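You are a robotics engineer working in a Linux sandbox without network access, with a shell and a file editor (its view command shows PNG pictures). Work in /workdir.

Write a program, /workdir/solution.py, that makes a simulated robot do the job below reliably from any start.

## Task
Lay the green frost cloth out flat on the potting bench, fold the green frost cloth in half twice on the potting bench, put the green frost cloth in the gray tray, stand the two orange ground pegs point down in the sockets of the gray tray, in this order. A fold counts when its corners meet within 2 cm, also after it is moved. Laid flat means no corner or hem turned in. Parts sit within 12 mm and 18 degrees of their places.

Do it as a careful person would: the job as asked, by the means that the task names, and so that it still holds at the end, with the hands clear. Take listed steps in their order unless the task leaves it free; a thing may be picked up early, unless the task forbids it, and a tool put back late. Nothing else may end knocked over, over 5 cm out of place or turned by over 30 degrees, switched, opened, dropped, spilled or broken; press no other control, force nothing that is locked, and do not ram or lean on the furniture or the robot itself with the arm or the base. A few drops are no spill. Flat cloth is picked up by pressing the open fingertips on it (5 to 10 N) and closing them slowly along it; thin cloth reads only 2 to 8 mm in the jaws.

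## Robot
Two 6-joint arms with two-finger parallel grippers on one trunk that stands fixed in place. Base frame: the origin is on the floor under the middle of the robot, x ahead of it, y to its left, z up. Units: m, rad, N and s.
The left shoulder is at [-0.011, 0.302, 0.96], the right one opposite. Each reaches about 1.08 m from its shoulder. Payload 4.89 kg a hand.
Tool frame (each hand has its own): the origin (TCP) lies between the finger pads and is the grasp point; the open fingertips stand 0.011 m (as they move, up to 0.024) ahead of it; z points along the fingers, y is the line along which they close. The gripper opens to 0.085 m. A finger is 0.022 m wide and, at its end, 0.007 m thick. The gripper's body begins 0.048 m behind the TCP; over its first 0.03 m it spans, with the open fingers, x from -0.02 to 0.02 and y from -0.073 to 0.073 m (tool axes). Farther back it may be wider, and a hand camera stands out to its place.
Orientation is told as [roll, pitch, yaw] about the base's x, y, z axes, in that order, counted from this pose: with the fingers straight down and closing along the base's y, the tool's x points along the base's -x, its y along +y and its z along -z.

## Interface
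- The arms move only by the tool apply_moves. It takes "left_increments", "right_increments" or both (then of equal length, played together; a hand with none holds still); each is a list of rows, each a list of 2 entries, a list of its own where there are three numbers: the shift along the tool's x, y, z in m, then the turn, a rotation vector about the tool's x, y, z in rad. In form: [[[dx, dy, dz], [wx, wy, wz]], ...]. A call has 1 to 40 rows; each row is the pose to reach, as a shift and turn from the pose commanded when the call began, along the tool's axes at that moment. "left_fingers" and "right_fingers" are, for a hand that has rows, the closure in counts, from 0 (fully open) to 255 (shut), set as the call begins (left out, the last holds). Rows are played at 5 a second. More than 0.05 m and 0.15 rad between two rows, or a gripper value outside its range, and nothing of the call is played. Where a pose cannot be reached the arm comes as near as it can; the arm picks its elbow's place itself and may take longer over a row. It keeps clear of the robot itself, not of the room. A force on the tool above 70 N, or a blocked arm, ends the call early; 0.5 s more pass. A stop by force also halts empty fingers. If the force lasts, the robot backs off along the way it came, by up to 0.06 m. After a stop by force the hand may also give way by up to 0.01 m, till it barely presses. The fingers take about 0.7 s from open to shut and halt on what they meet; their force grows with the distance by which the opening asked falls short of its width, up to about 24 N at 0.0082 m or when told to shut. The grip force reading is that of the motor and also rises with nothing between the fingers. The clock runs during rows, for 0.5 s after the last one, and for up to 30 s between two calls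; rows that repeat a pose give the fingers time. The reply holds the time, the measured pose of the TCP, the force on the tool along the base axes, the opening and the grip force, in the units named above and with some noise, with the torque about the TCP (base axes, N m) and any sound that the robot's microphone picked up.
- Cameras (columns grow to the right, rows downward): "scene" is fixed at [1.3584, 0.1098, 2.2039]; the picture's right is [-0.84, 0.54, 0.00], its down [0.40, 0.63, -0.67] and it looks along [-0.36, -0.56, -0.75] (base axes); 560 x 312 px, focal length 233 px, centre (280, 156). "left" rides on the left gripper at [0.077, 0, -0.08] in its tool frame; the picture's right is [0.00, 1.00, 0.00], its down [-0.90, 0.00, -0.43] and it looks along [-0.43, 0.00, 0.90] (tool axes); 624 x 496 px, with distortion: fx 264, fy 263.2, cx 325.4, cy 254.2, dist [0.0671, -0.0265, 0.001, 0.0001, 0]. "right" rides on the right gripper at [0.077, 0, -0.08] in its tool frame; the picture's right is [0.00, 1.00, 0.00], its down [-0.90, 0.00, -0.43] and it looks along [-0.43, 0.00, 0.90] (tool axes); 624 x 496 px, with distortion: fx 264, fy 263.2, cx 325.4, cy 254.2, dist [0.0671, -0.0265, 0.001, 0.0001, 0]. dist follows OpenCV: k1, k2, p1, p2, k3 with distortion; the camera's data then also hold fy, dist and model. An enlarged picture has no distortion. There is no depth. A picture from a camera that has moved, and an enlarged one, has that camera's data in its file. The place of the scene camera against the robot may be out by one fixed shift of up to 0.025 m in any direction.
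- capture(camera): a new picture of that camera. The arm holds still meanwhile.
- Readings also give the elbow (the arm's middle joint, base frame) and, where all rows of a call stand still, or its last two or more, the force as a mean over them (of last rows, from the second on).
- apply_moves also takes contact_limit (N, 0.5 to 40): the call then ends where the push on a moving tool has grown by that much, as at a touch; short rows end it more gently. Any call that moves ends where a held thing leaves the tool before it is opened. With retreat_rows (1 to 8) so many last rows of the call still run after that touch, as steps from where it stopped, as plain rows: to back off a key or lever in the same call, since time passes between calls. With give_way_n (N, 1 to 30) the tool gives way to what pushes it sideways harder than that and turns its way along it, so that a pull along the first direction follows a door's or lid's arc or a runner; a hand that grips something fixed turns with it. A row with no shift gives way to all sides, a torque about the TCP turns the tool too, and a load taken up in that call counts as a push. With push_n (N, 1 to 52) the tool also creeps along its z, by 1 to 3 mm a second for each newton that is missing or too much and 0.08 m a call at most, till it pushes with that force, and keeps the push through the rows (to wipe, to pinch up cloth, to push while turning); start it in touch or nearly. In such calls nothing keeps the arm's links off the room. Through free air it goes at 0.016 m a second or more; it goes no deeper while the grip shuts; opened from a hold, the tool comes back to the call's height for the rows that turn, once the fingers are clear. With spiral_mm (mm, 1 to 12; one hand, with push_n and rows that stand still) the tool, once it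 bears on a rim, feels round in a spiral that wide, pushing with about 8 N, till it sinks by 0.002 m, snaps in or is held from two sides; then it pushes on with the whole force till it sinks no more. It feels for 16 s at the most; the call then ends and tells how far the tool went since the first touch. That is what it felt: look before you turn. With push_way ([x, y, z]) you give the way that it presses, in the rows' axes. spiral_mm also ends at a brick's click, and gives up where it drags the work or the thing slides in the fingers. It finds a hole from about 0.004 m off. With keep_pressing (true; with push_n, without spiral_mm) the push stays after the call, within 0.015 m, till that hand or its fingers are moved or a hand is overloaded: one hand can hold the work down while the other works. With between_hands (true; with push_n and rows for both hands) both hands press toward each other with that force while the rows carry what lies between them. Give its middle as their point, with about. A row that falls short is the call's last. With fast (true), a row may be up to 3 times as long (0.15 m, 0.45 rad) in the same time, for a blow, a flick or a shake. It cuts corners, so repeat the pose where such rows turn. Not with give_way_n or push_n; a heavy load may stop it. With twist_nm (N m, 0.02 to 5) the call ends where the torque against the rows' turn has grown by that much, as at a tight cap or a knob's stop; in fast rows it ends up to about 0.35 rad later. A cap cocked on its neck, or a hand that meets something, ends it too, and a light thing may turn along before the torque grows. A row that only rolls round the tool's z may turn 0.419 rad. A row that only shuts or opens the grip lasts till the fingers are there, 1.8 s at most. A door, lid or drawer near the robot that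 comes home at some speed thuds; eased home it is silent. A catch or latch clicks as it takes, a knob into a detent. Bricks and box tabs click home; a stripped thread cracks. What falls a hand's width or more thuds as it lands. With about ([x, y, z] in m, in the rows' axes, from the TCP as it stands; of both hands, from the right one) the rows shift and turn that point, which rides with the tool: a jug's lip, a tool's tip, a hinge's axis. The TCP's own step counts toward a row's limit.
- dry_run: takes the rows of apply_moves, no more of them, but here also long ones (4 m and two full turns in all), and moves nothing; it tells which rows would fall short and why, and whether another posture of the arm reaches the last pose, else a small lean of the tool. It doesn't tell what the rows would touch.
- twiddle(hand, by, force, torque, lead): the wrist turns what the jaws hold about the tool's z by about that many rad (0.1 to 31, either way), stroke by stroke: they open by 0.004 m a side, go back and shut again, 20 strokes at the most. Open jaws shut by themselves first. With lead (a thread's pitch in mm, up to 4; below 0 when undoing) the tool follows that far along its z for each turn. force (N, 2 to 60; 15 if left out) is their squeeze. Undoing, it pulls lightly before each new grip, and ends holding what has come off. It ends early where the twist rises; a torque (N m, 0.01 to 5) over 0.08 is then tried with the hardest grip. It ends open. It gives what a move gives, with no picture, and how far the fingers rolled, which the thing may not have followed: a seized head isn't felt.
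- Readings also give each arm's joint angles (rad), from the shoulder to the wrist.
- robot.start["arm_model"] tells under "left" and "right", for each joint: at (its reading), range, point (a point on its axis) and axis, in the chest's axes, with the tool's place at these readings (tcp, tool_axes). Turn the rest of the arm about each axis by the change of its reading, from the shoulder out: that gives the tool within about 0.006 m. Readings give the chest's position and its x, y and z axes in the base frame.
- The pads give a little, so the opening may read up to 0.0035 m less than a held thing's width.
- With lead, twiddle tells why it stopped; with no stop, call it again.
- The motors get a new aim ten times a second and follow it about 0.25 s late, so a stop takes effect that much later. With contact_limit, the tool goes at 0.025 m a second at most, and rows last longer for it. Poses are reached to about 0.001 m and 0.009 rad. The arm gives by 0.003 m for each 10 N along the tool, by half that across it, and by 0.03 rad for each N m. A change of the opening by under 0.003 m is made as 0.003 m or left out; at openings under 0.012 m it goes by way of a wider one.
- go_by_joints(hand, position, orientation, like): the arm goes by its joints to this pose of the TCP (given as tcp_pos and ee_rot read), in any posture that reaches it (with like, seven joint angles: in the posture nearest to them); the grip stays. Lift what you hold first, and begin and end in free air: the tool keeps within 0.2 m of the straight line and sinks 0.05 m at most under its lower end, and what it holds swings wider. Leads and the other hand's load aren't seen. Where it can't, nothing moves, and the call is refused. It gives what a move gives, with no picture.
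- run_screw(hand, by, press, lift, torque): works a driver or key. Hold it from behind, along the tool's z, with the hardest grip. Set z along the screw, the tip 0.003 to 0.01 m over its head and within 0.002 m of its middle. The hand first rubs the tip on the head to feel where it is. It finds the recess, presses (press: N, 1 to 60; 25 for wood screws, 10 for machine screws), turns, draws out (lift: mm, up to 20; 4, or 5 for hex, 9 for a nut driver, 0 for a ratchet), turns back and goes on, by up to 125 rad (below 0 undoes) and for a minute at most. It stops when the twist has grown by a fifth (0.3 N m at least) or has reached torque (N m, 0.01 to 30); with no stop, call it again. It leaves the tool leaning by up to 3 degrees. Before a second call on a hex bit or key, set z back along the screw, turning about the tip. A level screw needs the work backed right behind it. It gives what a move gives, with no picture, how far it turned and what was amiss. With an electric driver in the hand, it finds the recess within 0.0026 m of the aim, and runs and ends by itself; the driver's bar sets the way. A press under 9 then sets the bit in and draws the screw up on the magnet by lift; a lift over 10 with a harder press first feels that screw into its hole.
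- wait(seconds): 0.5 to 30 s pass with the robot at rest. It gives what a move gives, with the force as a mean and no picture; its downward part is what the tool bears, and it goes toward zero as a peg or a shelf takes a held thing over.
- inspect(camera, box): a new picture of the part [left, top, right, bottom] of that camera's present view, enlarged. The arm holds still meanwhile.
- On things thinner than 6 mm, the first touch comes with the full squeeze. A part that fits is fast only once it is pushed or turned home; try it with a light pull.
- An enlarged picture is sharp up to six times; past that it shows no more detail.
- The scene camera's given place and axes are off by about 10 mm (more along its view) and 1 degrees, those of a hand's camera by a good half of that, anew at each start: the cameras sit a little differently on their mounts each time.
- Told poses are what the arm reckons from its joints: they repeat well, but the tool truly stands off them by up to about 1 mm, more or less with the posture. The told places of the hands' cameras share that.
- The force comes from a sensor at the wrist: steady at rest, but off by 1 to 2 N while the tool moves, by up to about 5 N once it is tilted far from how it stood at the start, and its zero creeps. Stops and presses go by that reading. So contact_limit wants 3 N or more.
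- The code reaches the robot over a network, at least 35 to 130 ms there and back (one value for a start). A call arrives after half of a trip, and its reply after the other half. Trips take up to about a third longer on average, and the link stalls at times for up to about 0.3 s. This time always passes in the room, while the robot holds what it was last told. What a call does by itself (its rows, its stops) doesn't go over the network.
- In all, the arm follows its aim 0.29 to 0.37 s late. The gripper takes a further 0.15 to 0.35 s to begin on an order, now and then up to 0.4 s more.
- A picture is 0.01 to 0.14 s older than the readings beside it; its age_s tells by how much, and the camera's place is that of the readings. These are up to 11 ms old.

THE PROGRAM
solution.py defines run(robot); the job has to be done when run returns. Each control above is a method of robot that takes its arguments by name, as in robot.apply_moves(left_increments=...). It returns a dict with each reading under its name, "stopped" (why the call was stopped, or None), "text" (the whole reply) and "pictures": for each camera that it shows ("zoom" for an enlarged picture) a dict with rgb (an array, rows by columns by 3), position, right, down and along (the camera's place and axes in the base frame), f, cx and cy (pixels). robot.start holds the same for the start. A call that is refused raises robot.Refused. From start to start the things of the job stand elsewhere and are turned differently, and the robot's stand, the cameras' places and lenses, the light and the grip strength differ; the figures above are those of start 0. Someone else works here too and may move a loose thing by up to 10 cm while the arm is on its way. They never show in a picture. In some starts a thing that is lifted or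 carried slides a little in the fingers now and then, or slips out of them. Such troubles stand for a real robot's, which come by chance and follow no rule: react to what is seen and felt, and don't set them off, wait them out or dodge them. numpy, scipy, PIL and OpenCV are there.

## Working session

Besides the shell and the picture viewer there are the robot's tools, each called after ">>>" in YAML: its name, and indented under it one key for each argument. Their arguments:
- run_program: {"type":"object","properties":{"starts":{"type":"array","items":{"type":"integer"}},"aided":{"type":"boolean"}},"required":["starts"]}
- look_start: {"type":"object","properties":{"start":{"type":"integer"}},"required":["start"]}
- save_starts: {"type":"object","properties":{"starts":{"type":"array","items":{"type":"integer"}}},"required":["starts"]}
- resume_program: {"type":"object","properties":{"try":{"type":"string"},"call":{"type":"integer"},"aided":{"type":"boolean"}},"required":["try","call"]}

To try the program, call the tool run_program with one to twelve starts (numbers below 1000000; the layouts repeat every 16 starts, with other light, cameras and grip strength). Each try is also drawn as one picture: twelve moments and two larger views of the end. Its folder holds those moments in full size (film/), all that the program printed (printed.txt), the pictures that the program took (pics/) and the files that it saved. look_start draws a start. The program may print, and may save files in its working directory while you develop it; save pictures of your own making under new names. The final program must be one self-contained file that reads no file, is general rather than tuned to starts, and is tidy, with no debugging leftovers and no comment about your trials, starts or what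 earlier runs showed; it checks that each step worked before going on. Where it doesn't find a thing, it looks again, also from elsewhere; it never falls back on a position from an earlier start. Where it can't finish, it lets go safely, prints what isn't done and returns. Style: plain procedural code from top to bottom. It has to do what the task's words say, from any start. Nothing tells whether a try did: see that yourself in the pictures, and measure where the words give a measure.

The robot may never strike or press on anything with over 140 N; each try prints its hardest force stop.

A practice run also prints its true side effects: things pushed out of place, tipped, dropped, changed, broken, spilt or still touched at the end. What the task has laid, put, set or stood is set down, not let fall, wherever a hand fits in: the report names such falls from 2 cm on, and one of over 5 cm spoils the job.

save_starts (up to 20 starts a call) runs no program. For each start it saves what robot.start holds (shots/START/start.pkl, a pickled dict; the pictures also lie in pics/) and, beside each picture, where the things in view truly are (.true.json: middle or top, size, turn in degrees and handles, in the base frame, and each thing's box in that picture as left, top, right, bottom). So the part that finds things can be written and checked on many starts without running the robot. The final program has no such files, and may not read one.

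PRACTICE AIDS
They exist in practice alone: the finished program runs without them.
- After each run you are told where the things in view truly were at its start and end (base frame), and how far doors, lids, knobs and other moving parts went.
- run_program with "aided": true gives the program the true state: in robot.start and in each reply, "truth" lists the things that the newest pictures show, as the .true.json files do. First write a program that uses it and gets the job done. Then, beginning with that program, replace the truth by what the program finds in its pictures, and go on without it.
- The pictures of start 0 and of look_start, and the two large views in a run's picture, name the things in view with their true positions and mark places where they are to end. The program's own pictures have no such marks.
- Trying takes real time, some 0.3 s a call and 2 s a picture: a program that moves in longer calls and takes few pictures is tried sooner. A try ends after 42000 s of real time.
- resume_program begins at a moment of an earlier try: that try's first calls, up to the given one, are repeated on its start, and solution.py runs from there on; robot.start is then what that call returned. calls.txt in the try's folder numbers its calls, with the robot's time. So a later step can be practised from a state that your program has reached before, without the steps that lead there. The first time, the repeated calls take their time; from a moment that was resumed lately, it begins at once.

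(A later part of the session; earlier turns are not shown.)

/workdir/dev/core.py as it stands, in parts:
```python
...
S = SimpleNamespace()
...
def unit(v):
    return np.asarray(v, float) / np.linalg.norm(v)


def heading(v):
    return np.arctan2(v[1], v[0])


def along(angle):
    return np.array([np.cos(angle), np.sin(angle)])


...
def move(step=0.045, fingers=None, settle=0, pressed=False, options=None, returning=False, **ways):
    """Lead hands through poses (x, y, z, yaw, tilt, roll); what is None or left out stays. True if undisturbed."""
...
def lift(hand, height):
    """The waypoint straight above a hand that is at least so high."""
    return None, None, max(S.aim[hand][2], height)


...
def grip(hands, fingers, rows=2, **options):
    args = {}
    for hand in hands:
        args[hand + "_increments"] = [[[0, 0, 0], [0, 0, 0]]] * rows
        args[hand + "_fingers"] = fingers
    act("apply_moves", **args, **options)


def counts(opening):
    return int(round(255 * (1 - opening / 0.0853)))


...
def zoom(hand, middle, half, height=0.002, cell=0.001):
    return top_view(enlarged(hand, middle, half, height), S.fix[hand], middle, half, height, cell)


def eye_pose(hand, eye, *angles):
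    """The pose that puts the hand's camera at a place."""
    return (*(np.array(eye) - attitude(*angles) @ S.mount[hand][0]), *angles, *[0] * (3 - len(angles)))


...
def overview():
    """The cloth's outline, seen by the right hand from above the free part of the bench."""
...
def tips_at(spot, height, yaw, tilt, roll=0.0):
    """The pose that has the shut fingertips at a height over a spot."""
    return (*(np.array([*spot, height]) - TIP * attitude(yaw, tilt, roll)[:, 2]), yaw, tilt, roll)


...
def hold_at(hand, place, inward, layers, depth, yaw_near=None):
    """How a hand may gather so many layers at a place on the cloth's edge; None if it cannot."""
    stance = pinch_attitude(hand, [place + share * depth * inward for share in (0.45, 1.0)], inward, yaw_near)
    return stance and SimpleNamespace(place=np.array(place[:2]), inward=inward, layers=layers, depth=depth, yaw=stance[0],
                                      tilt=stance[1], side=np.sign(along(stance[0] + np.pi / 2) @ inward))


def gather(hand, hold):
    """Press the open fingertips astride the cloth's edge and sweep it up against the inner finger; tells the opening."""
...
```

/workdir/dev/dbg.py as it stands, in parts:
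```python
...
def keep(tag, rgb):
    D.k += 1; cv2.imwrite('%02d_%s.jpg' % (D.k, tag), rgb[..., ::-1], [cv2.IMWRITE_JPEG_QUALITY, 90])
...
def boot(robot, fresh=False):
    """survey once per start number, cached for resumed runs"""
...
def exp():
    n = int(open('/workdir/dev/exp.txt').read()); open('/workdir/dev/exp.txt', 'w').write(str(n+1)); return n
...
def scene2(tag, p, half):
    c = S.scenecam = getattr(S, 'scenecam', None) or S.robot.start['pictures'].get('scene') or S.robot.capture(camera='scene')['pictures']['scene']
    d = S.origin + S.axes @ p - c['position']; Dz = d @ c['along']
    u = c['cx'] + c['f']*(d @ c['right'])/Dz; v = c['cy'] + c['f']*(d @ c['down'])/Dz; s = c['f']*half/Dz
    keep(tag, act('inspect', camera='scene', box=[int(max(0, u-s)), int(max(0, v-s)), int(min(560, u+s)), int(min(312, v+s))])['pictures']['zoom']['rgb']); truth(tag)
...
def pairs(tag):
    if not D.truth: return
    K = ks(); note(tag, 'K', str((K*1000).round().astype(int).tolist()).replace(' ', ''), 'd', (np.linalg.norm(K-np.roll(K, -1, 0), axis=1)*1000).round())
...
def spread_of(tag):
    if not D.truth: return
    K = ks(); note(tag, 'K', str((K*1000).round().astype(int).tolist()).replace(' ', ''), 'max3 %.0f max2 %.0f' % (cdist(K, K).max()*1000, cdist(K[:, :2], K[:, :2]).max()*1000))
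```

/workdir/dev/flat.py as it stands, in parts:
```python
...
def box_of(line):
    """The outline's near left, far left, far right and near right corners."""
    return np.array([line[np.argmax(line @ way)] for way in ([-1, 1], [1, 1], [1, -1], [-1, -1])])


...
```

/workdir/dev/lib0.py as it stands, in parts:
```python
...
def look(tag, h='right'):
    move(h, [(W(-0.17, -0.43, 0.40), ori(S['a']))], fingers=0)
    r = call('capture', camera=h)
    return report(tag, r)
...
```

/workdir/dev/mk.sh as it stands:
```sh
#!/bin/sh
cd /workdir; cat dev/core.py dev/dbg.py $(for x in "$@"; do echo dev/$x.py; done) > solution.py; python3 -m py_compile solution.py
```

```bash
cd /workdir; cat dev/fold.py; echo ------; cat dev/pegs.py; echo ------; cat dev/main.py; echo ------; cat dev/dbg.py; echo -----; cat dev/x21.py; cat dev/plan.txt
```

```text
# ----------------------------------------------------------------- folding

def laid_corner(hand, spot):
    """The near corner on a hand's side of the cloth that lies under it."""
    view = zoom(hand, spot, 0.06, cell=0.0005)
    line = outline_of(view, green_of(view))
    shown('low', view)
    return spot if line is None else line[np.argmax(line @ [-1, 0.6 if hand == "left" else -0.6])]


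def first_fold(line):
    """Hang the flat cloth by its near hem, lay the free half on the bench and the held half back over it."""
    span = take_hem(near_hem(line)) and hang(0.0, LONG - 0.016)
    if not span:
        return False
    x = np.clip(farthest("left", SIDE, 0.17, 0.9) - 0.2, -0.24, -0.215)
    carry(span, [(x - 0.04, SHORT + 0.02, PLUMB)], settle=5)
    carry(span, trailing(x - 0.04, 0.205, SHORT, 0.0), step=0.02)
    carry(span, [(x + 0.205, 0.19, 1.8), (x + 0.205, 0.15, 1.5), (x + 0.15, 0.145, 1.15), (x + 0.1, 0.12, 0.85)], step=0.025, settle=1)
    if not both_hold():
        return False
    left, right = (laid_corner(h, np.array([x, y])) for h, y in zip(HANDS, (SIDE + 0.01, SIDE + 0.01 - LONG)))
    note('low', left.round(4), right.round(4)); pairs('look')
    across = unit(right - left)
    move(**by_hem((left + right - span * across) / 2, across, span, [(0.045, 0.067, 0.5), (0.02, 0.012, 0.2)]), step=0.02, settle=1)
    note([tips_of(h).round(3) for h in HANDS])
    let_go(*HANDS)
    park("left")
    return True


def second_fold(line):
    """Gather the strip's right end and turn it over onto the left end."""
    for depth in (0.056, 0.06, 0.066):
        near_left, far_left, far_right, near_right = box_of(line)
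        start, end = near_right + 0.105 * unit(far_right - near_right), near_left + 0.105 * unit(far_left - near_left)
        hold = hold_at("right", start, along(heading(far_right - near_right) + np.pi / 2), 2, depth, yaw_near=0.0)
        if gather("right", hold) > 0.005 or depth > 0.065:
            break
        let_go("right")
        line = overview()
    length, way = np.linalg.norm(end - start) - depth, unit(end - start)
    arc = (0.056, 0.045), (0.1, 0.11), (0.17, 0.16), (0.26, 0.17), (0.33, 0.13), (length - 0.028, 0.07), (length - 0.008, 0.03)
    move(right=[tips_at(start + run * way, height, heading(way) - np.pi / 2, 0.0) for run, height in arc], step=0.025, settle=1)
    note(tips_of('right').round(3), S.now['right_opening'])
    let_go("right", opening=0.08)
    return True


def into_tray(line):
    """Gather the packet by its four corners, hang it over the tray and lay it in."""
    corner, _, opposite, _ = box_of(line)
    size, inward = np.linalg.norm(opposite - corner), unit(opposite - corner)
    park("right")
    tray = find_tray()
    hand = min(HANDS, key=lambda h: np.linalg.norm(tray.middle + (0.11, 0.09) - S.shoulder[h][:2]))
    park(other(hand))
    hold = hold_at(hand, corner, inward, 4, 0.045, yaw_near=bearing_to(hand, corner) - 0.9)
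    gather(hand, hold)
    note('grip', hand, hold.yaw, size)
    way = along(tray.yaw + np.arctan2(SHORT / 2, LONG / 2))
    yaw, far, drop = hold.yaw + wrap(heading(way) - heading(inward)), tray.middle + size / 2 * way, size - 0.018
    move(**{hand: [tips_at(corner + run * inward, height, hold.yaw, 0.0) for run, height in ((0.06, 0.06), (0.15, 0.2), (0.18, 0.35))]
            + [tips_at(far + 0.015 * way, 0.35, yaw, 0.0)]}, step=0.035, settle=4)
    spread_of('hung')
    slope = (-0.015, drop + 0.01), (0.03, drop - 0.01), (0.09, drop - 0.045), (0.18, drop - 0.13), (size - 0.062, 0.08), (size - 0.052, 0.035)
    move(**{hand: [tips_at(far - run * way, height, yaw, 0.0) for run, height in slope]}, step=0.02, settle=1)
    let_go(hand, opening=0.05)
    look(hand, tray.middle, 0.17, 'tray', 0.37, 0.02); spread_of('tray')
    return True
------


# -------------------------------------------------------------------- pegs

PEG = 0.096


def peg_grip(hand, peg, height, slant=0.6, skew=0.0):
    """The pose that takes a lying peg just under its head, the fingers slanting toward its point."""
    bearing = bearing_to(hand, peg.place)
    yaw = bearing + np.clip(wrap(heading(-peg.way) + skew - bearing), -2.7, 2.7)
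    return standing(peg.place - (PEG / 2 - 0.033) * peg.way, height, 0.014, yaw, -slant, 0.0)


def pick_peg(hand, peg):
    """Look at a peg from close by and grip it; tells where its point is and how it slants in the tool, or None."""
    above = eye_pose(hand, (*peg.place, 0.24), peg_grip(hand, peg, 0.0)[3], -0.25)
    move(**{hand: [lift(hand, 0.15), above]}, fingers=counts(0.036), settle=1)
    view = zoom(hand, peg.place, 0.08, 0.025, 0.0006)
    shown('peg', view)
    peg = min(pegs_in(view), key=lambda p: np.linalg.norm(p.place - peg.place), default=None)
    stances = [(slant, skew) for skew in (0.0, 0.2, -0.2, 0.4, -0.4) for slant in (0.6, 0.5, 0.75)] if peg else []
    stance = next((s for s in stances if within_reach(hand, peg_grip(hand, peg, 0.01, *s))
                   and can_go(hand, *(peg_grip(hand, peg, z, *s) for z in (0.09, 0.01)))), None)
    if stance is None:
        return None
    move(**{hand: [peg_grip(hand, peg, z, *stance) for z in (0.09, 0.06)]})
    move(**{hand: [peg_grip(hand, peg, -0.01, *stance)]}, step=0.01, options={"contact_limit": 4})
    rise(hand, [0.0025, 0.0025])
    grip([hand], 255)
    note('peg grip', hand, stance, peg.place.round(4), peg.way.round(3), 'level %.4f' % (tool(hand)[0][2] - peg_grip(hand, peg, 0.0, *stance)[2]), S.now[hand + "_opening"])
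    rise(hand, [0.01, 0.04, 0.08])
    return stance[0] if 0.008 < S.now[hand + "_opening"] < 0.018 else None


def peg_point(slant):
    """Where the point of a peg that is held at a slant is, in the tool's axes."""
    return np.array([-0.007, 0, 0.021]) + 0.071 * np.array([np.cos(slant), 0, np.sin(slant)])


def peg_upright(socket, height, yaw, slant):
    """The pose that has the held peg upright, its point at a height over a socket."""
    return (*(np.array([*socket, height]) - attitude(yaw, np.pi / 2 - slant) @ peg_point(slant)), yaw, np.pi / 2 - slant, 0.0)


def slant_seen(hand, slant):
    """The held peg's slant as the hand's camera shows it, which differs if it has slid round in the fingers."""
    place, axes = tool(hand)
    slants = np.arange(slant - 0.4, 1.7, 0.01)
    points = place + np.array([[peg_point(s) + [0, y, 0] for y in np.linspace(-0.003, 0.003, 7)] for s in slants]) @ axes.T
    picture = snap(hand); keep('hand', picture['rgb'])
    rgb = cv2.remap(np.ascontiguousarray(picture["rgb"]), project(picture, S.fix[hand], points).astype(np.float32), None, cv2.INTER_LINEAR)
    orange = orange_of(SimpleNamespace(rgb=rgb, shown=1)).max(1)
    seen = slants[np.argmax(orange > max(0.45, (orange[:5].mean() + orange.max()) / 2))]
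    note('slant', slant, seen)
    return seen - np.clip(seen - slant, -0.06, 0.06)


def seat_peg(hand, slant, socket):
    """Bring the held peg upright over a socket, lower it till it rests there and let it go."""
    yaws = np.arange(-3, 17) / 10
    spans = np.array([arm_span(hand, np.array(p[:3]), attitude(*p[3:]))[0] for p in (peg_upright(socket, 0.0, y, slant) for y in yaws)])
    yaw = yaws[np.argmin(np.abs(yaws) + 100 * np.maximum(0, np.abs(spans - 0.53) - 0.24))]
    move(**{hand: [lift(hand, 0.2), peg_upright(socket, RIM + 0.08, yaw, slant)]})
    for _ in range(3):
        move(**{hand: [peg_upright(socket, RIM + 0.03, yaw, slant)]}, settle=1)
        if not holds(hand):
            return
        slant = slant_seen(hand, slant)
        rings = [(merit - 3 * np.linalg.norm(place - socket), *place) for place, merit in rings_in(zoom(hand, socket, 0.06, RIM, 0.0006))
                 if merit > 0.75]
        note('ring', yaw, rings and (np.array(max(rings)[1:]) - socket).round(4))
        socket = np.array(max(rings)[1:]) if rings else socket
        move(**{hand: [peg_upright(socket, RIM + 0.02, yaw, slant)]})
        move(**{hand: [peg_upright(socket, 0.0, yaw, slant)]}, step=0.01, options={"contact_limit": 4})
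        place, axes = tool(hand)
        note('seated', (place + axes @ peg_point(slant)).round(4), S.now[hand + "_opening"])
        if (place + axes @ peg_point(slant))[2] < RIM - 0.025:
            break
    grip([hand], counts(0.045))
    move(**{hand: [(*(place - 0.05 * axes[:, 2]),), (None, None, 0.22, None, 0.3)]})


def look_at_kit(sockets, wide):
    """The sockets that are still empty, and the pegs that lie about."""
    park("right")
    middle = np.mean(sockets, axis=0)
    eye, half = ((middle[0] - 0.07, middle[1] - 0.1, 0.55), 0.45) if wide else ((middle[0] - 0.1, middle[1], 0.36), 0.24)
    move(left=[lift("left", 0.2), eye_pose("left", eye, 0.0, -0.1)], fingers=0, settle=1)
    picture = enlarged("left", middle, half, 0.025)
    heads = [orange_of(top_view(picture, S.fix["left"], socket, 0.016, 0.1, 0.001)) for socket in sockets]
    view = top_view(picture, S.fix["left"], middle, half, 0.025, 0.001); shown('kit', view)
    note('heads', [(head > 0.5).mean().round(2) for head in heads])
    return [socket for socket, head in zip(sockets, heads) if (head > 0.5).mean() < 0.12], pegs_in(view)


def stand_pegs():
    park("right")
    sockets, pegs = find_tray().sockets, True
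    for _ in range(9):
        empty, pegs = look_at_kit(sockets, wide=not pegs)
        if not empty:
            return
        if pegs:
            peg = max(pegs, key=lambda p: p.place[1])
            hand = max(HANDS, key=lambda h: (h == "left") + 2 * all(
                arm_span(h, np.array(pose[:3]), attitude(*pose[3:]))[0] < 0.8 and clearance({h: pose, other(h): parked(other(h))}) > 0.2
                for pose in (peg_grip(h, peg, 0.0), peg_grip(h, peg, 0.15))))
            park(other(hand))
            slant = pick_peg(hand, peg)
            if slant is not None:
                seat_peg(hand, slant, empty[0])
    raise Unfinished("the pegs do not both stand in the sockets")
------


def run(robot):
    boot(robot); D.t0 = S.now['time']; D.cap = 330
    try:
        for _ in range(2):
            line = lay_flat()
            note('FLAT')
            if first_fold(line):
                break
        line = overview(); pairs('F1')
        box = box_of(line); note('box', box.round(3).tolist(), 'area %.3f' % (area_of(line) / SHORT / LONG))
        for p in box[[0, 3]]: look('right', p + [0.02, 0], 0.05, 'c1', 0.17)
        if abs(np.linalg.norm(box[0] - box[3]) - LONG) < 0.04 and area_of(line) < 0.6 * SHORT * LONG:
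            second_fold(line)
            line = overview(); spread_of('F2'); note('box', box_of(line).round(3).tolist(), 'area %.3f' % (area_of(line) / SHORT / LONG))
            look('right', box_of(line)[0] + [0.02, -0.02], 0.06, 'c2', 0.17)
            look('right', line.mean(0), 0.16, 'p2', 0.33)
            into_tray(line)
    except Unfinished as e:
        note('UNFINISHED', e)
    try:
        stand_pegs(); note('PEGS OK')
        spread_of('end')
    except Unfinished as e:
        note('UNFINISHED', e)
------


# ---- development hooks
import os, re, time, pickle
T0 = time.time(); D = SimpleNamespace(k=0, truth=None)
N = int((re.findall(r'start(\d+)', os.getcwd()) or ['7'])[-1])
np.set_printoptions(suppress=True, linewidth=200)
def note(*a):
    with open('log.txt', 'a') as f: print('%5.0f' % S.now['time'], *a, file=f)
_act = act
def act(name, **args):
    r = _act(name, **args)
    for x in r.get('truth') or []:
        if x['name'] == 'green frost cloth': D.truth = x
    if r.get('stopped') and 'as much as was asked' not in r['stopped']: note('  STOP', r['stopped'][:110])
    D.text = r.get('text', '')
    return r
_move = move
def move(*a, **k):
    ok = _move(*a, **k)
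    if not ok and not S.now['stopped']: note('  SHORT', {h: (tool(h)[0].round(2), np.array(k[h][-1])) for h in HANDS if h in k}, [l for l in D.text.split('\n') if 'row' in l or 'reach' in l][:2])
    return ok
def ks():
    return np.array([to_bench(p) for p in D.truth['own_corners']])
def truth(tag=''):
    if D.truth: note(tag, 'open', D.truth['lies_open'], str((ks()*1000).round().astype(int).tolist()).replace(' ', ''))
def keep(tag, rgb):
    D.k += 1; cv2.imwrite('%02d_%s.jpg' % (D.k, tag), rgb[..., ::-1], [cv2.IMWRITE_JPEG_QUALITY, 90])
def shown(tag, view, line=None, marks=()):
    im = view.rgb.copy(); c = lambda p: tuple(((np.array(p[:2])-view.corner)/view.cell).round().astype(int))
    if D.truth:
        for i, q in enumerate(ks()): cv2.circle(im, c(q), 7, (255, 255, 0), 2)
    for q in marks: cv2.drawMarker(im, c(q), (255, 0, 0), cv2.MARKER_CROSS, 16, 2)
    if tag.startswith('over'): im = im[40:-40, 20:-110]; truth(tag)
    keep(tag, im.transpose(1, 0, 2)[::-1, ::-1].copy())
def scene(tag, z=0.15, half=0.42):
    c = S.robot.start['pictures'].get('scene') or S.robot.capture(camera='scene')['pictures']['scene']
    d = S.origin + S.axes @ [-0.08, -0.42, z] - c['position']; Dz = d @ c['along']
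    u = c['cx'] + c['f']*(d @ c['right'])/Dz; v = c['cy'] + c['f']*(d @ c['down'])/Dz; s = c['f']*half/Dz
    keep(tag, act('inspect', camera='scene', box=[int(max(0, u-1.1*s)), int(max(0, v-s)), int(min(560, u+1.1*s)), int(min(312, v+s))])['pictures']['zoom']['rgb']); truth(tag)
def boot(robot, fresh=False):
    """survey once per start number, cached for resumed runs"""
    f = '/workdir/dev/cal/%d.pkl' % N
    if os.path.exists(f) and not fresh:
        c = pickle.load(open(f, 'rb')); S.robot = robot; S.now = robot.start if 'left_tcp_pos' in robot.start else robot.wait(seconds=0.5)
        S.lens, S.fix, S.mount = c['lens'], c['fix'], c['mount']; set_frame(c['origin'], c['yaw'])
    else:
        if 'left' not in robot.start.get('pictures', {}):
            robot.start['pictures'] = {h: robot.capture(camera=h)['pictures'][h] for h in HANDS + ('scene',)}
        wake(robot); survey(); cache()
def cache():
    note('frame', S.origin.round(4), np.degrees(heading(S.axes[:, 0])).round(2))
    os.makedirs('/workdir/dev/cal', exist_ok=True)
    pickle.dump(dict(lens=S.lens, fix=S.fix, mount=S.mount, origin=S.origin, yaw=heading(S.axes[:, 0])), open('/workdir/dev/cal/%d.pkl' % N, 'wb'))
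def exp():
    n = int(open('/workdir/dev/exp.txt').read()); open('/workdir/dev/exp.txt', 'w').write(str(n+1)); return n
def tips(hand, i=None):
    act('inspect', camera=hand, box=[255, 265, 395, 376])
    K = ks() - tool(hand)[0]; near = np.argsort(np.linalg.norm(K, axis=1))[:2]
    note(hand, 'open', S.now[hand+'_opening'], {int(i): (K[i]*1000).round().astype(int).tolist() for i in near if np.linalg.norm(K[i]) < 0.08})
def scene2(tag, p, half):
    c = S.scenecam = getattr(S, 'scenecam', None) or S.robot.start['pictures'].get('scene') or S.robot.capture(camera='scene')['pictures']['scene']
    d = S.origin + S.axes @ p - c['position']; Dz = d @ c['along']
    u = c['cx'] + c['f']*(d @ c['right'])/Dz; v = c['cy'] + c['f']*(d @ c['down'])/Dz; s = c['f']*half/Dz
    keep(tag, act('inspect', camera='scene', box=[int(max(0, u-s)), int(max(0, v-s)), int(min(560, u+s)), int(min(312, v+s))])['pictures']['zoom']['rgb']); truth(tag)
def near(hand):
    if not D.truth: return ''
    K = np.linalg.norm(ks() - tool(hand)[0], axis=1); return 'k%d %.0f' % (K.argmin(), K.min()*1000)
def pairs(tag):
    if not D.truth: return
    K = ks(); note(tag, 'K', str((K*1000).round().astype(int).tolist()).replace(' ', ''), 'd', (np.linalg.norm(K-np.roll(K, -1, 0), axis=1)*1000).round())
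def look(hand, p, half=0.06, tag='z', h=0.17, z=0.002):
    move(**{hand: [lift(hand, 0.12), eye_pose(hand, (p[0], p[1], h), 0.0, -0.2)]}, fingers=0, settle=1)
    v = zoom(hand, p[:2], half, z, cell=half / 150); shown(tag, v); return v
def spread_of(tag):
    if not D.truth: return
    K = ks(); note(tag, 'K', str((K*1000).round().astype(int).tolist()).replace(' ', ''), 'max3 %.0f max2 %.0f' % (cdist(K, K).max()*1000, cdist(K[:, :2], K[:, :2]).max()*1000))
-----


def run(robot):
    boot(robot); D.t0 = S.now['time']
    depth, rolls, high, wide, short, sweep = eval(open('/workdir/dev/plan.txt').read())[exp()]
    line = overview(); pairs('F1')
    near_left, far_left, far_right, near_right = box_of(line)
    start, end = near_right + 0.105 * unit(far_right - near_right), near_left + 0.105 * unit(far_left - near_left)
    hold = hold_at("right", start, along(heading(far_right - near_right) + np.pi / 2), 2, depth, yaw_near=0.0)
    gather("right", hold)
    length, way = np.linalg.norm(end - start) - short, unit(end - start); yaw = heading(way) - np.pi / 2
    arc = (0.056, 0.045), (0.1, 0.11), (0.17, 0.16), (0.26, 0.17), (0.33, 0.13), (length - 0.02, 0.07), (length, high)
    move(right=[tips_at(start + run * way, height, yaw, 0.0, roll) for (run, height), roll in list(zip(arc, rolls))[:4]], step=0.025, settle=1)
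    scene2('mid', [-0.13, -0.36, 0.08], 0.22)
    move(right=[tips_at(start + run * way, height, yaw, 0.0, roll) for (run, height), roll in list(zip(arc, rolls))[4:]], step=0.025, settle=1)
    scene2('low', [-0.13, -0.3, 0.03], 0.18)
    grip(['right'], counts(wide), rows=3)
    scene2('rel', [-0.13, -0.3, 0.03], 0.18)
    move(right=[tips_at(start + (length + sweep) * way, high + dz, yaw, 0.0, rolls[-1]) for dz in (0.02, 0.12)], step=0.025)
    line = overview(); spread_of('F2')
    look('right', line.mean(0), 0.16, 'p2', 0.33)
[(0.056, (0.15, 0.2, 0, -0.3, -0.55, -0.75, -0.75), 0.03, 0.04, 0.062, 0.03),
]
```

```bash
cd /workdir; cat > dev/x21.py <<'EOF'


def oblique(p, off, h, tag, half=0.06):
    move(right=[lift('right', 0.12), eye_pose('right', (p[0] + off[0], p[1] + off[1], h), 0.0, -0.1)], fingers=0, settle=1)
    v = zoom('right', p[:2], half, 0.005, cell=half / 200); keep(tag, v.rgb.transpose(1, 0, 2)[::-1, ::-1].copy())


def run(robot):
    boot(robot); D.t0 = S.now['time']
    depth, rolls, high, wide, short, sweep, dz = eval(open('/workdir/dev/plan.txt').read())[exp()]
    line = overview(); pairs('F1')
    near_left, far_left, far_right, near_right = box_of(line)
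    oblique(near_right + [0.025, 0.025], (-0.1, -0.08), 0.17, 'ob1')
    start, end = near_right + 0.105 * unit(far_right - near_right), near_left + 0.105 * unit(far_left - near_left)
    hold = hold_at("right", start, along(heading(far_right - near_right) + np.pi / 2), 2, depth, yaw_near=0.0)
    gather("right", hold)
    length, way = np.linalg.norm(end - start) - short, unit(end - start); yaw = heading(way) - np.pi / 2
    arc = (0.056, 0.045), (0.1, 0.11), (0.17, 0.16), (0.26, 0.17), (0.33, 0.13), (length - 0.02, 0.07), (length, high)
    move(right=[tips_at(start + run * way, height, yaw, 0.0, roll) for (run, height), roll in list(zip(arc, rolls))], step=0.025, settle=1)
    scene2('low', [-0.13, -0.3, 0.03], 0.18)
    grip(['right'], counts(wide), rows=3)
    scene2('rel', [-0.13, -0.3, 0.03], 0.18)
    move(right=[tips_at(start + (length + sweep) * way, high + d, yaw, 0.0, rolls[-1]) for d in (dz, 0.12)], step=0.02)
    line = overview(); spread_of('F2')
    look('right', line.mean(0), 0.16, 'p2', 0.33)
    c = box_of(line)[0] + [0.025, -0.025]
    oblique(c, (0, 0), 0.17, 'ob2'); oblique(c, (-0.1, 0.1), 0.17, 'ob3'); oblique(c, (-0.14, 0.14), 0.14, 'ob4')
EOF
cat > dev/plan.txt <<'EOF'
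[None,
(0.056, (0.15, 0.2, 0, -0.3, -0.55, -0.75, -0.75), 0.03, 0.04, 0.04, 0.04, 0.005),
]
EOF
cat dev/exp.txt; dev/mk.sh flat x21; cat dev/v.sh
```

```text
1#!/bin/sh
# v.sh RUNGLOB pattern cols height : equal-height montage
cd /workdir; python3 - "$@" <<'P'
import sys, glob, re, os, cv2, numpy as np
run, pat, cols, H = sys.argv[1], sys.argv[2], int(sys.argv[3]), int(sys.argv[4])
ds = sorted(glob.glob('runs/%s_start*' % run), key=lambda d: (d[:8], int(re.search(r'start(\d+)', d).group(1))))
if len(sys.argv) > 5: ds = [d for d in ds if re.search(r'start(\d+)', d).group(1) in sys.argv[5].split(',')]
rows = []
for d in ds:
    ims = []
    for f in sorted(glob.glob(d+'/*.jpg')):
        if re.search(pat, os.path.basename(f)):
            im = cv2.imread(f); im = cv2.resize(im, (im.shape[1]*H//im.shape[0], H), interpolation=cv2.INTER_AREA)
            cv2.putText(im, d[5:8]+'/'+f.split('_start')[1][:-4], (3, 13), 0, 0.42, (0, 255, 255), 1); ims.append(im)
    rows.append(ims)
if cols < 0: rows = [sum(rows, [])]; cols = -cols
rows = [np.hstack(r[i:i+cols]) for r in rows for i in range(0, len(r), cols)]
W = max(r.shape[1] for r in rows)
out = np.vstack([np.pad(r, ((0, 0), (0, W-r.shape[1]), (0, 0))) for r in rows]); cv2.imwrite('dev/m.png', out); print(out.shape)
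P
```

>>> resume_program:
  try: "059_start7"
  call: 211
  aided: true

```text
start 7: the program ran to its end; ended at 433 s after 27 calls; force stops 0; side effects: none; picture: runs/061_start7/film.png
truly, at the start (base frame, m): green frost cloth middle [0.577, -0.203, 0.823], its own corners [[0.554, -0.091, 0.801], [0.471, -0.19, 0.806], [0.66, -0.313, 0.801], [0.695, -0.164, 0.801]], 23% lying open; gray tray top [0.714, 0.2, 0.817], turned -90.0 degrees; orange ground peg middle [0.487, 0.268, 0.82], turned 180.0 degrees; orange ground peg middle [0.487, 0.132, 0.82], turned 0.0 degrees; frost kit board middle [0.662, 0.2, 0.806], turned -90.0 degrees; gray tray middle [0.701, 0.2, 0.838], turned -90.0 degrees; small spray bottle middle [0.77, -0.585, 0.912], turned 110.0 degrees
truly, at the end (base frame, m): green frost cloth middle [0.569, -0.085, 0.804], its own corners [[0.476, 0.009, 0.804], [0.476, 0.016, 0.801], [0.478, 0.016, 0.819], [0.482, 0.018, 0.805]], 26% lying open; gray tray top [0.728, 0.232, 0.817], turned -97.0 degrees; orange ground peg middle [0.487, 0.268, 0.82], turned 180.0 degrees; orange ground peg middle [0.537, 0.178, 0.82], turned -1.0 degrees; frost kit board middle [0.662, 0.2, 0.806], turned -90.0 degrees; gray tray middle [0.714, 0.233, 0.838], turned -97.0 degrees; grow bag rim middle [0.629, 0.936, 0.993]
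```

```bash
cd /workdir; cat runs/061_start7/log.txt; ls runs/061_start7; dev/v.sh 061 'low|rel|p2|ob' 4 380
```

```text
  395 over open 0.5 [[-231,-196,20],[-232,-187,15],[-219,-632,1],[-216,-624,13]]
  395 F1 K [[-231,-196,20],[-232,-187,15],[-219,-632,1],[-216,-624,13]] d [ 10. 445.  15. 428.]
  411    gather right 0.056 [8, 8, 8, 12] 0.0064 k3 97
  416 low open 0.25 [[-232,-194,16],[-233,-186,13],[-226,-245,30],[-228,-226,39]]
  419 rel open 0.25 [[-233,-194,14],[-233,-186,11],[-222,-252,12],[-220,-237,25]]
  424 over open 0.26 [[-235,-191,4],[-235,-184,1],[-233,-184,19],[-229,-182,5]]
  424 F2 K [[-235,-191,4],[-235,-184,1],[-233,-184,19],[-229,-182,5]] max3 18 max2 11
01_over.jpg
02_ob1.jpg
03_low.jpg
04_rel.jpg
05_over.jpg
06_p2.jpg
07_ob2.jpg
08_ob3.jpg
09_ob4.jpg
calls.txt
film
film.png
log.txt
pics
printed.txt
solution.py
(760, 2124, 3)
```

View /workdir/dev/m.png

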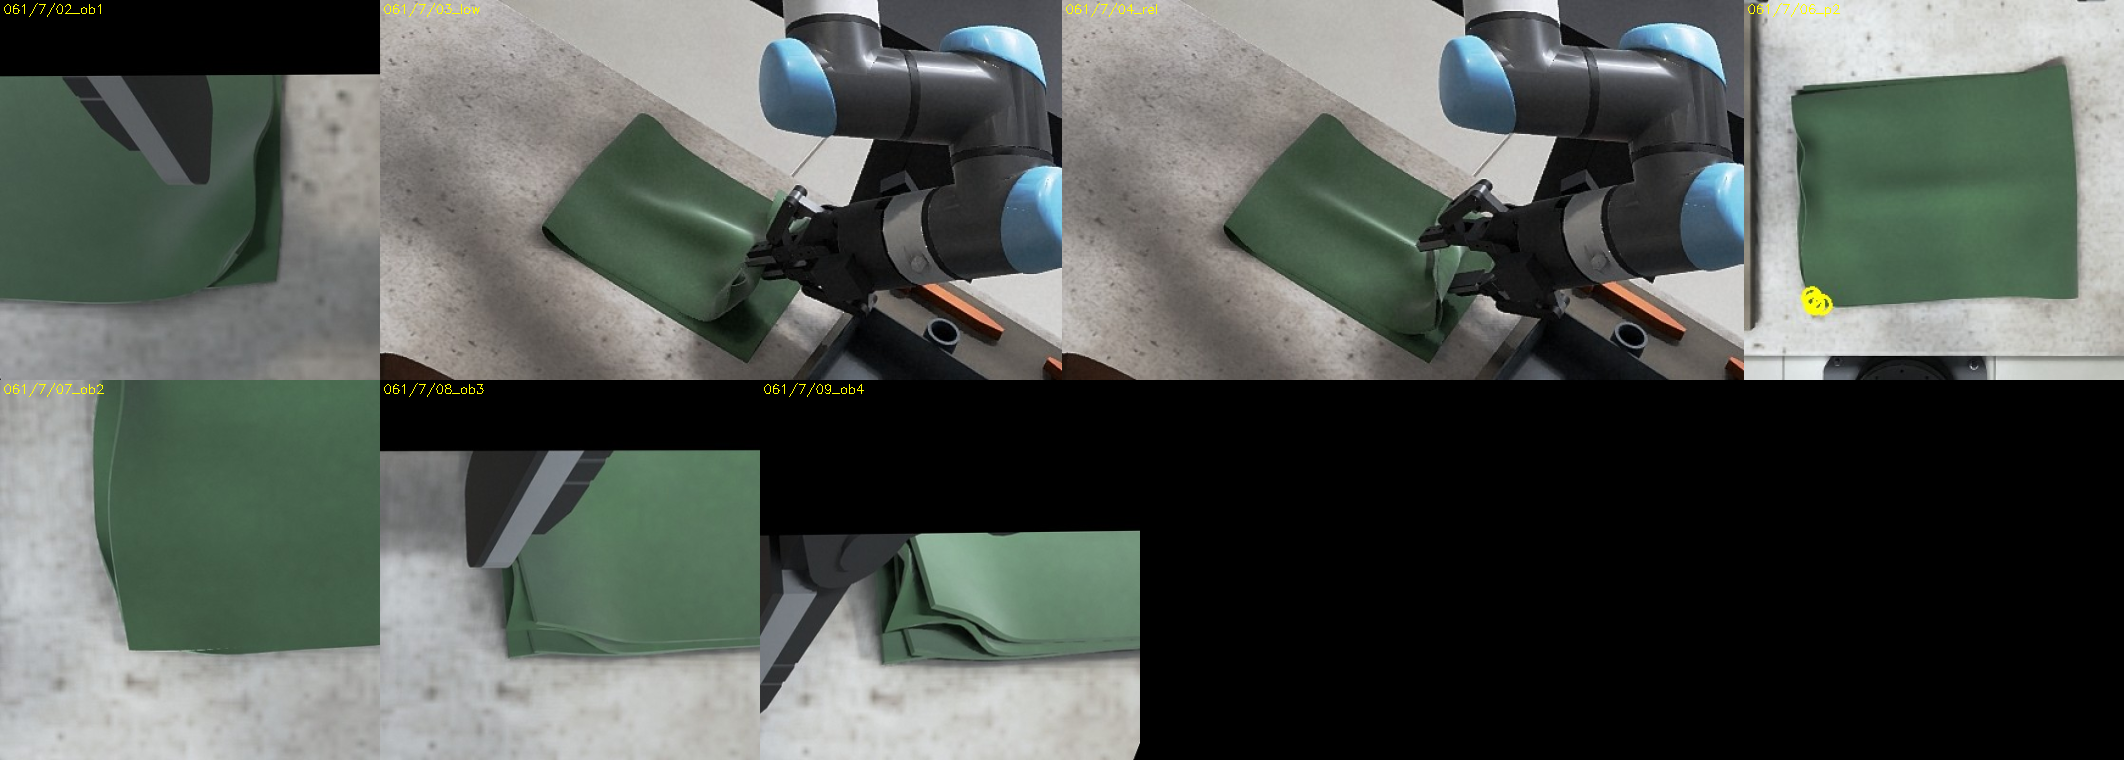

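```bash
cd /workdir
grep -n "def pinch" -A 22 runs/054_start2/solution.py | sed -n 20,80p; grep -n "def pick_corner" -A 26 runs/054_start2/solution.py; cut -c1-150 runs/061_start7/calls.txt | tail -22; cat dev/s.sh; cat dev/mock.py | head -60
```

```text
548-    """The pose that has the shut fingertips at a height over a spot."""
549-    return (*(np.array([*spot, height]) - TIP * attitude(yaw, tilt, roll)[:, 2]), yaw, tilt, roll)
550-
551-
--
568:def pinch(hand, spot, yaw, tilt, opening, roll=0.0, press=0.002, above=0.015):
569-    """Press the open fingertips on the cloth, close them along it and lift a little."""
570-    move(**{hand: [tips_at(spot, above, yaw, tilt, roll)]}, fingers=counts(opening), settle=1)
571-    f0 = S.now[hand + "_force"][2]
572-    move(**{hand: [tips_at(spot, -0.015, yaw, tilt, roll)]}, step=0.01, options={"contact_limit": 4})
573-    f1 = S.now[hand + "_force"][2]
574-    rise(hand, [-press])
575-    f2, z = S.now[hand + "_force"][2], tool(hand)[0][2]
576-    rise(hand, [0, 0.008, 0.016], **{hand + "_fingers": 255})
577-    note('   pinch', hand, 'z %.4f' % z, 'F %.0f %.0f' % (f1 - f0, f2 - f0), S.now[hand + "_opening"], near(hand))
578-    return S.now[hand + "_opening"] > 0.00135
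579-
580-
581-def standing(spot, height, opening, yaw, tilt, roll):
582-    """The pose that has the point between the fingertips over a spot and their lowest edge at a height."""
583-    axes = attitude(yaw, tilt, roll)
584-    ahead = TIP - 0.057 + np.sqrt(0.057 ** 2 - (opening / 2 - 0.0063) ** 2)
585-    drop = 0.011 * abs(axes[2, 0]) + (opening / 2 + 0.007) * abs(axes[2, 1])
586-    return (*(np.array([*spot, height + drop]) - ahead * axes[:, 2]), yaw, tilt, roll)
587-
588-
589-def astride(hold, opening, height):
590-    """The pose with the inner finger on the cloth at the hold's depth and the outer one on the bench."""
715:def pick_corner(hand, corner, yaw_near=None):
716-    """Look at a corner from close by and pinch it, each time a little deeper till the grip is sound."""
717-    for deep in (0.016, 0.021, 0.026):
718-        stance = pinch_attitude(hand, corner.place, corner.inward, yaw_near)
719-        corner = stance and closer_look(hand, corner, *stance)
720-        stance = corner and pinch_attitude(hand, corner.place + deep * corner.inward, corner.inward, yaw_near)
721-        if not stance:
722-            note('   no stance', hand, corner and corner.place)
723-            return False
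724-        roll = 0.07 * np.sign(along(stance[0] + np.pi / 2) @ corner.inward)
725-        if pinch(hand, corner.place + deep * corner.inward, *stance, 2 * deep + 0.01, roll):
726-            return True
727-        grip([hand], counts(0.04))
728-    return False
729-
730-
731-def slide(hand, start, shift):
732-    """Press the shut fingertips on the cloth and draw it along the bench."""
733-    farther = max(start, start + shift, key=lambda p: np.linalg.norm(p - S.shoulder[hand][:2]))
734-    stance = pinch_attitude(hand, farther, RIGHTWARD)
735-    if stance:
736-        move(**{hand: [lift(hand, 0.1)] + [standing(start, z, 0.0, *stance, 0.0) for z in (0.07, 0.015)]}, fingers=255)
737-        move(**{hand: [standing(start, -0.001, 0.0, *stance, 0.0)]}, step=0.012, options={"contact_limit": 5})
738-        move(**{hand: [(*(S.aim[hand][:2] + shift),)]}, step=0.02, pressed=True)
739-        note('   slide', start.round(3), shift.round(3), S.now[hand + '_opening'], S.now[hand + '_force'])
740-        move(**{hand: [lift(hand, 0.1)]})
741-
217 402.4 s apply_moves
218 403.7 s apply_moves
219 405.6 s apply_moves
220 407.6 s apply_moves
221 409.5 s apply_moves
222 410.8 s apply_moves
223 416.5 s apply_moves
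224 416.6 s capture
225 416.7 s inspect
226 419.2 s apply_moves
227 419.3 s inspect
228 421.8 s apply_moves
229 423.9 s apply_moves
230 424.0 s inspect
231 426.5 s apply_moves
232 426.6 s inspect
233 428.7 s apply_moves
234 428.8 s inspect
235 430.8 s apply_moves
236 430.9 s inspect
237 432.4 s apply_moves
238 432.5 s inspect
#!/bin/sh
# s.sh RUN starts... : one-line story per start
r=$1; shift; for s in "$@"; do echo "== $s"; grep -E "${P:-gather|span|STOP|slide|area|turn out|FLAT|F1|F2|tray|UNFIN|PEGS|SHORT|no stance|end K}" /workdir/runs/${r}_start$s/log.txt | sed -E 's/np.float64//g; s/array//g; s/ +/ /g; s/gather //; s/ \[[-0-9, ]*\] 0\./ 0./; s/STOP stopped in row [0-9]+ //; s/the held thing left.*/lost/; s/hems ([0-9]).*/h\1/; s/left/L/g; s/right/R/g; s/0\.00/./g; s/span (0\.[0-9]+).*/SPAN \1/; s/slide .*/slide/; s/turn out .*/plough/; s/, /,/g; s/ 0\.0[0-9]+ / /; s/area 0/A/; s/SHORT.*row [0-9]+: (.{25}).*/SHORT \1/' | cut -c1-${W:-110} | tr -d '\n' | sed -E 's/ ([0-9]+) ([A-Za-z(])/; \1 \2/g'; echo; done
import sys, inspect, time
exec(open('/workdir/dev/kin.py').read().split("def skeleton")[0])
for f in 'flat fold pegs'.split(): exec(open('/workdir/dev/%s.py' % f).read())
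shown = scene = pairs = spread_of = keep = lambda *a, **k: None
look = lambda *a: None
near = lambda h: ''
D = SimpleNamespace()
G = SimpleNamespace(poly=None, pose={}, spans=[], bad={}, polys=[])
def setnow():
    for h in HANDS:
        p, a = G.pose[h]
        S.now[h+'_tcp_pos'] = S.origin + S.axes @ p; S.now[h+'_ee_rot'] = Rotation.from_matrix(S.axes @ a @ DOWN).as_euler('xyz')
def flag(kind, v):
    st = [f.function for f in inspect.stack(0)[2:8] if f.function not in ('move', 'act', 'check', 'carry', '<module>', 'flag', 'rise', 'grip')][:2]
    k = (kind, '<'.join(st))
    if v > 0 and v > G.bad.get(k, (0,))[0]: G.bad[k] = (round(float(v), 3), [G.pose[h][0].round(2).tolist() for h in HANDS])
def check():
    sk = {h: skeleton(h, *G.pose[h]) for h in HANDS}
    flag('arms', 0.18 - cdist(*sk.values()).min())
    for h in HANDS:
        p, a = G.pose[h]; flag('strain ' + h, strain(h, p, a)[0] - 0.003)
        b = arm_span(h, p, a)[1]; side = np.array([*along(b+np.pi/2), 0]); ax = unit(np.cross(a[:, 2], side))
        flag('j5 ' + h, abs(a[:, 2] @ side) - 0.97)
        j6 = np.arctan2(a[:, 1] @ ax, a[:, 1] @ np.cross(ax, a[:, 2]))
        flag('j6 ' + h, abs(j6) - 2.95)
        body = np.vstack([sk[h][20:70], [p - t*a[:, 2] for t in (0.05, 0.1, 0.15)], p + a @ [0.077, 0, -0.08]])
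        flag('bottle ' + h, 0.1 - cdist(body, [[0.056, -0.785, z] for z in (0.05, 0.1, 0.15, 0.19)]).min())
        flag('spout ' + h, 0.08 - cdist(body, [[0.23, -0.76, 0.26], [0.3, -0.7, 0.2]]).min())
        over = (body[:, 1] > -0.165) & (body[:, 1] < 0.165) & (np.abs(body[:, 0]) < 0.2)
        if over.any(): flag('tray ' + h, 0.095 - body[over, 2].min())
        flag('low ' + h, 0.04 - body[:, 2].min())
def act(name, **args):
    S.now['stopped'] = None; S.now['text'] = ''
    if name == 'apply_moves':
        start = dict(G.pose); hs = [h for h in HANDS if h+'_increments' in args]; n = len(args[hs[0]+'_increments'])
        for h in hs:
            if h+'_fingers' in args: S.now[h+'_opening'] = max(0.006 if D.__dict__.get('thick') else 0.002, 0.0853*(1-args[h+'_fingers']/255))
        for i in range(n):
            for h in hs:
                d, w = args[h+'_increments'][i]; p, a = start[h]; new = p + a @ d, a @ Rotation.from_rotvec(w).as_matrix()
                k = 3 if args.get('fast') else 1; assert np.linalg.norm(new[0]-G.pose[h][0]) < 0.0501*k and Rotation.from_matrix(G.pose[h][1].T @ new[1]).magnitude() < 0.1501*k
                G.pose[h] = new
            check(); S.now['time'] += 0.2
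            T = {h: G.pose[h][0] + TIP*G.pose[h][1][:, 2] for h in HANDS}
            if 'contact_limit' in args and (T[hs[0]][2] < 0 or (len(hs) == 2 and np.linalg.norm(T['left']-T['right']) > G.spans[0])):
                S.now['stopped'] = 'touch'
                if len(hs) == 2: G.spans.pop(0)
                break
        S.now['time'] += 0.7; setnow()
    return S.now
def zoom(hand, middle, half, height=0.002, cell=0.001):
    ticks = np.arange(-half, half, cell); x, y = np.meshgrid(middle[0]+ticks, middle[1]+ticks)
    rgb = np.full((*x.shape, 3), 180, np.uint8); c = np.array(middle[:2]) - half
    if G.polys and half > 0.3: G.poly = G.polys.pop(0)
    if half == 0.16 and G.pulls: G.pulls -= 1; cv2.fillPoly(rgb, [((np.array(rect(-0.3, -0.15, -0.22, -0.3))-c)/cell).round().astype(np.int32)], (60, 120, 70))
    cv2.fillPoly(rgb, [((np.array(G.poly)-c)/cell).round().astype(np.int32)], (60, 120, 70))
    return SimpleNamespace(rgb=rgb, shown=np.ones(x.shape, bool), corner=c, cell=cell, x=x, y=y)
def rect(x0, x1, y0, y1): return [(x0, y0), (x0, y1), (x1, y1), (x1, y0)]
def find_tray():
    move(left=[eye_pose("left", (-0.2, 0, 0.32), 0.0, 0.0)], fingers=0); return SimpleNamespace(middle=np.zeros(2), yaw=0.0)
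```

```bash
cd /workdir; sed -n 60,95p dev/mock.py; ls runs/061_start7/film | head -20; python3 - <<'EOF'
import cv2, numpy as np, glob
fs = sorted(glob.glob('/workdir/runs/061_start7/film/*'))
ims = [cv2.imread(f) for f in fs]
print([i.shape for i in ims][:3], len(ims))
sel = [ims[i] for i in (5,6,7,8,10,11)]
H=300
sel=[cv2.resize(i,(i.shape[1]*H//i.shape[0],H)) for i in sel]
cv2.imwrite('/workdir/dev/m.png', np.vstack([np.hstack(sel[:3]), np.hstack(sel[3:])]))
EOF
```

```text
    move(left=[eye_pose("left", (-0.2, 0, 0.32), 0.0, 0.0)], fingers=0); return SimpleNamespace(middle=np.zeros(2), yaw=0.0)
def begin(n):
    layout(n); G.bad = {}
    S.now = {'time': 0, **{h+k: v for h in HANDS for k, v in (('_opening', 0.085), ('_force', [0, 0, 0]))}}
    G.pose = {h: reaching(h, np.array(parked(h))) for h in HANDS}; setnow()
    S.aim = {h: np.array(parked(h)) for h in HANDS}; S.told = dict(G.pose)
    S.mount = {h: (np.array([0.077, 0, -0.08]), None) for h in HANDS}
def report(n, *a):
    print(n, 't %.0f' % S.now['time'], *a)
    for k, v in G.bad.items(): print('    ', *k, *v)
if __name__ == '__main__':
  for n in map(int, sys.argv[1:]):
    begin(n); r = []; D.thick = 0
    G.poly = rect(-0.2, -0.05, -0.3, -0.55); r.append(pick_corner('right', corners_of(overview())[0]))
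    G.poly = [(-0.235, -0.25), (-0.19, -0.35), (-0.1, -0.35), (-0.12, -0.23)]; G.pulls = 4; r.append(take_tail())
    S.turn = {h: np.pi/2 for h in HANDS}; G.spans = [0.55, 0.34]
    G.polys = [[(-0.264, -0.21), (-0.264, -0.73), (-0.06, -0.39)]]; spread(PLUMB, 0.6); clear_hands()
    G.poly = rect(-0.22, 0.1, -0.21, -0.58); r.append(take_hem(near_hem(overview()))); sl = 0.0
    xt = min(farthest('left', SIDE-0.02, LONG, 1.6), farthest('right', SIDE, 0.0, 0.2) + 0.045, 0.1) - 0.045; r.append(round(xt, 2))
    G.spans = [0.355, 0.435]; G.polys = [rect(-0.264, xt, -0.21, -0.58)]; spread(sl, 0.4); r.append(dict(S.turn)); clear_hands()
    G.poly = rect(-0.22, 0.1, -0.19, -0.64); take_hem(near_hem(overview())); G.spans = [0.435]; spread(sl, 0.48); clear_hands()
    e = min(FAR, farthest("left", SIDE, 0.01, 0.65))
    G.poly = rect(-0.264, min(e, 0.09), -0.19, -0.64); r.append(tidy_up(overview(), []))
    G.poly = [(-0.264, -0.19), (-0.264, -0.64), (0.1, -0.64), (0.09, -0.19)]; r.append(tidy_up(overview(), []))
    for p, i in (((0.125, -0.205), (-1, -1)), ((0.125, -0.63), (-1, 1)), ((-0.22, -0.205), (1, -1)), ((-0.22, -0.63), (1, 1))):
        c = SimpleNamespace(place=np.array(p), inward=unit(i)); r.append(bool(usable(c)) and turn_out(c))
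    G.poly = rect(-0.23, 0.144, -0.19, -0.643); line = overview(); r.append(lies_flat(line)); G.spans = [0.435]; r.append(first_fold(line))
    D.thick = 1; G.poly = rect(-0.22, -0.035, -0.19, -0.643); second_fold(overview())
    G.poly = rect(-0.22, -0.035, -0.19, -0.42); into_tray(overview())
    park('right'); move(left=[(-0.2, -0.2, 0.3, 0, 0, 0)], fingers=255); clear_hands()
    report(n, r)
00_393s.png
01_393s.png
02_417s.png
03_417s.png
04_417s.png
05_417s.png
06_417s.png
07_417s.png
08_417s.png
09_417s.png
10_433s.png
11_433s.png
[(400, 640, 3), (400, 640, 3), (400, 640, 3)] 12
```

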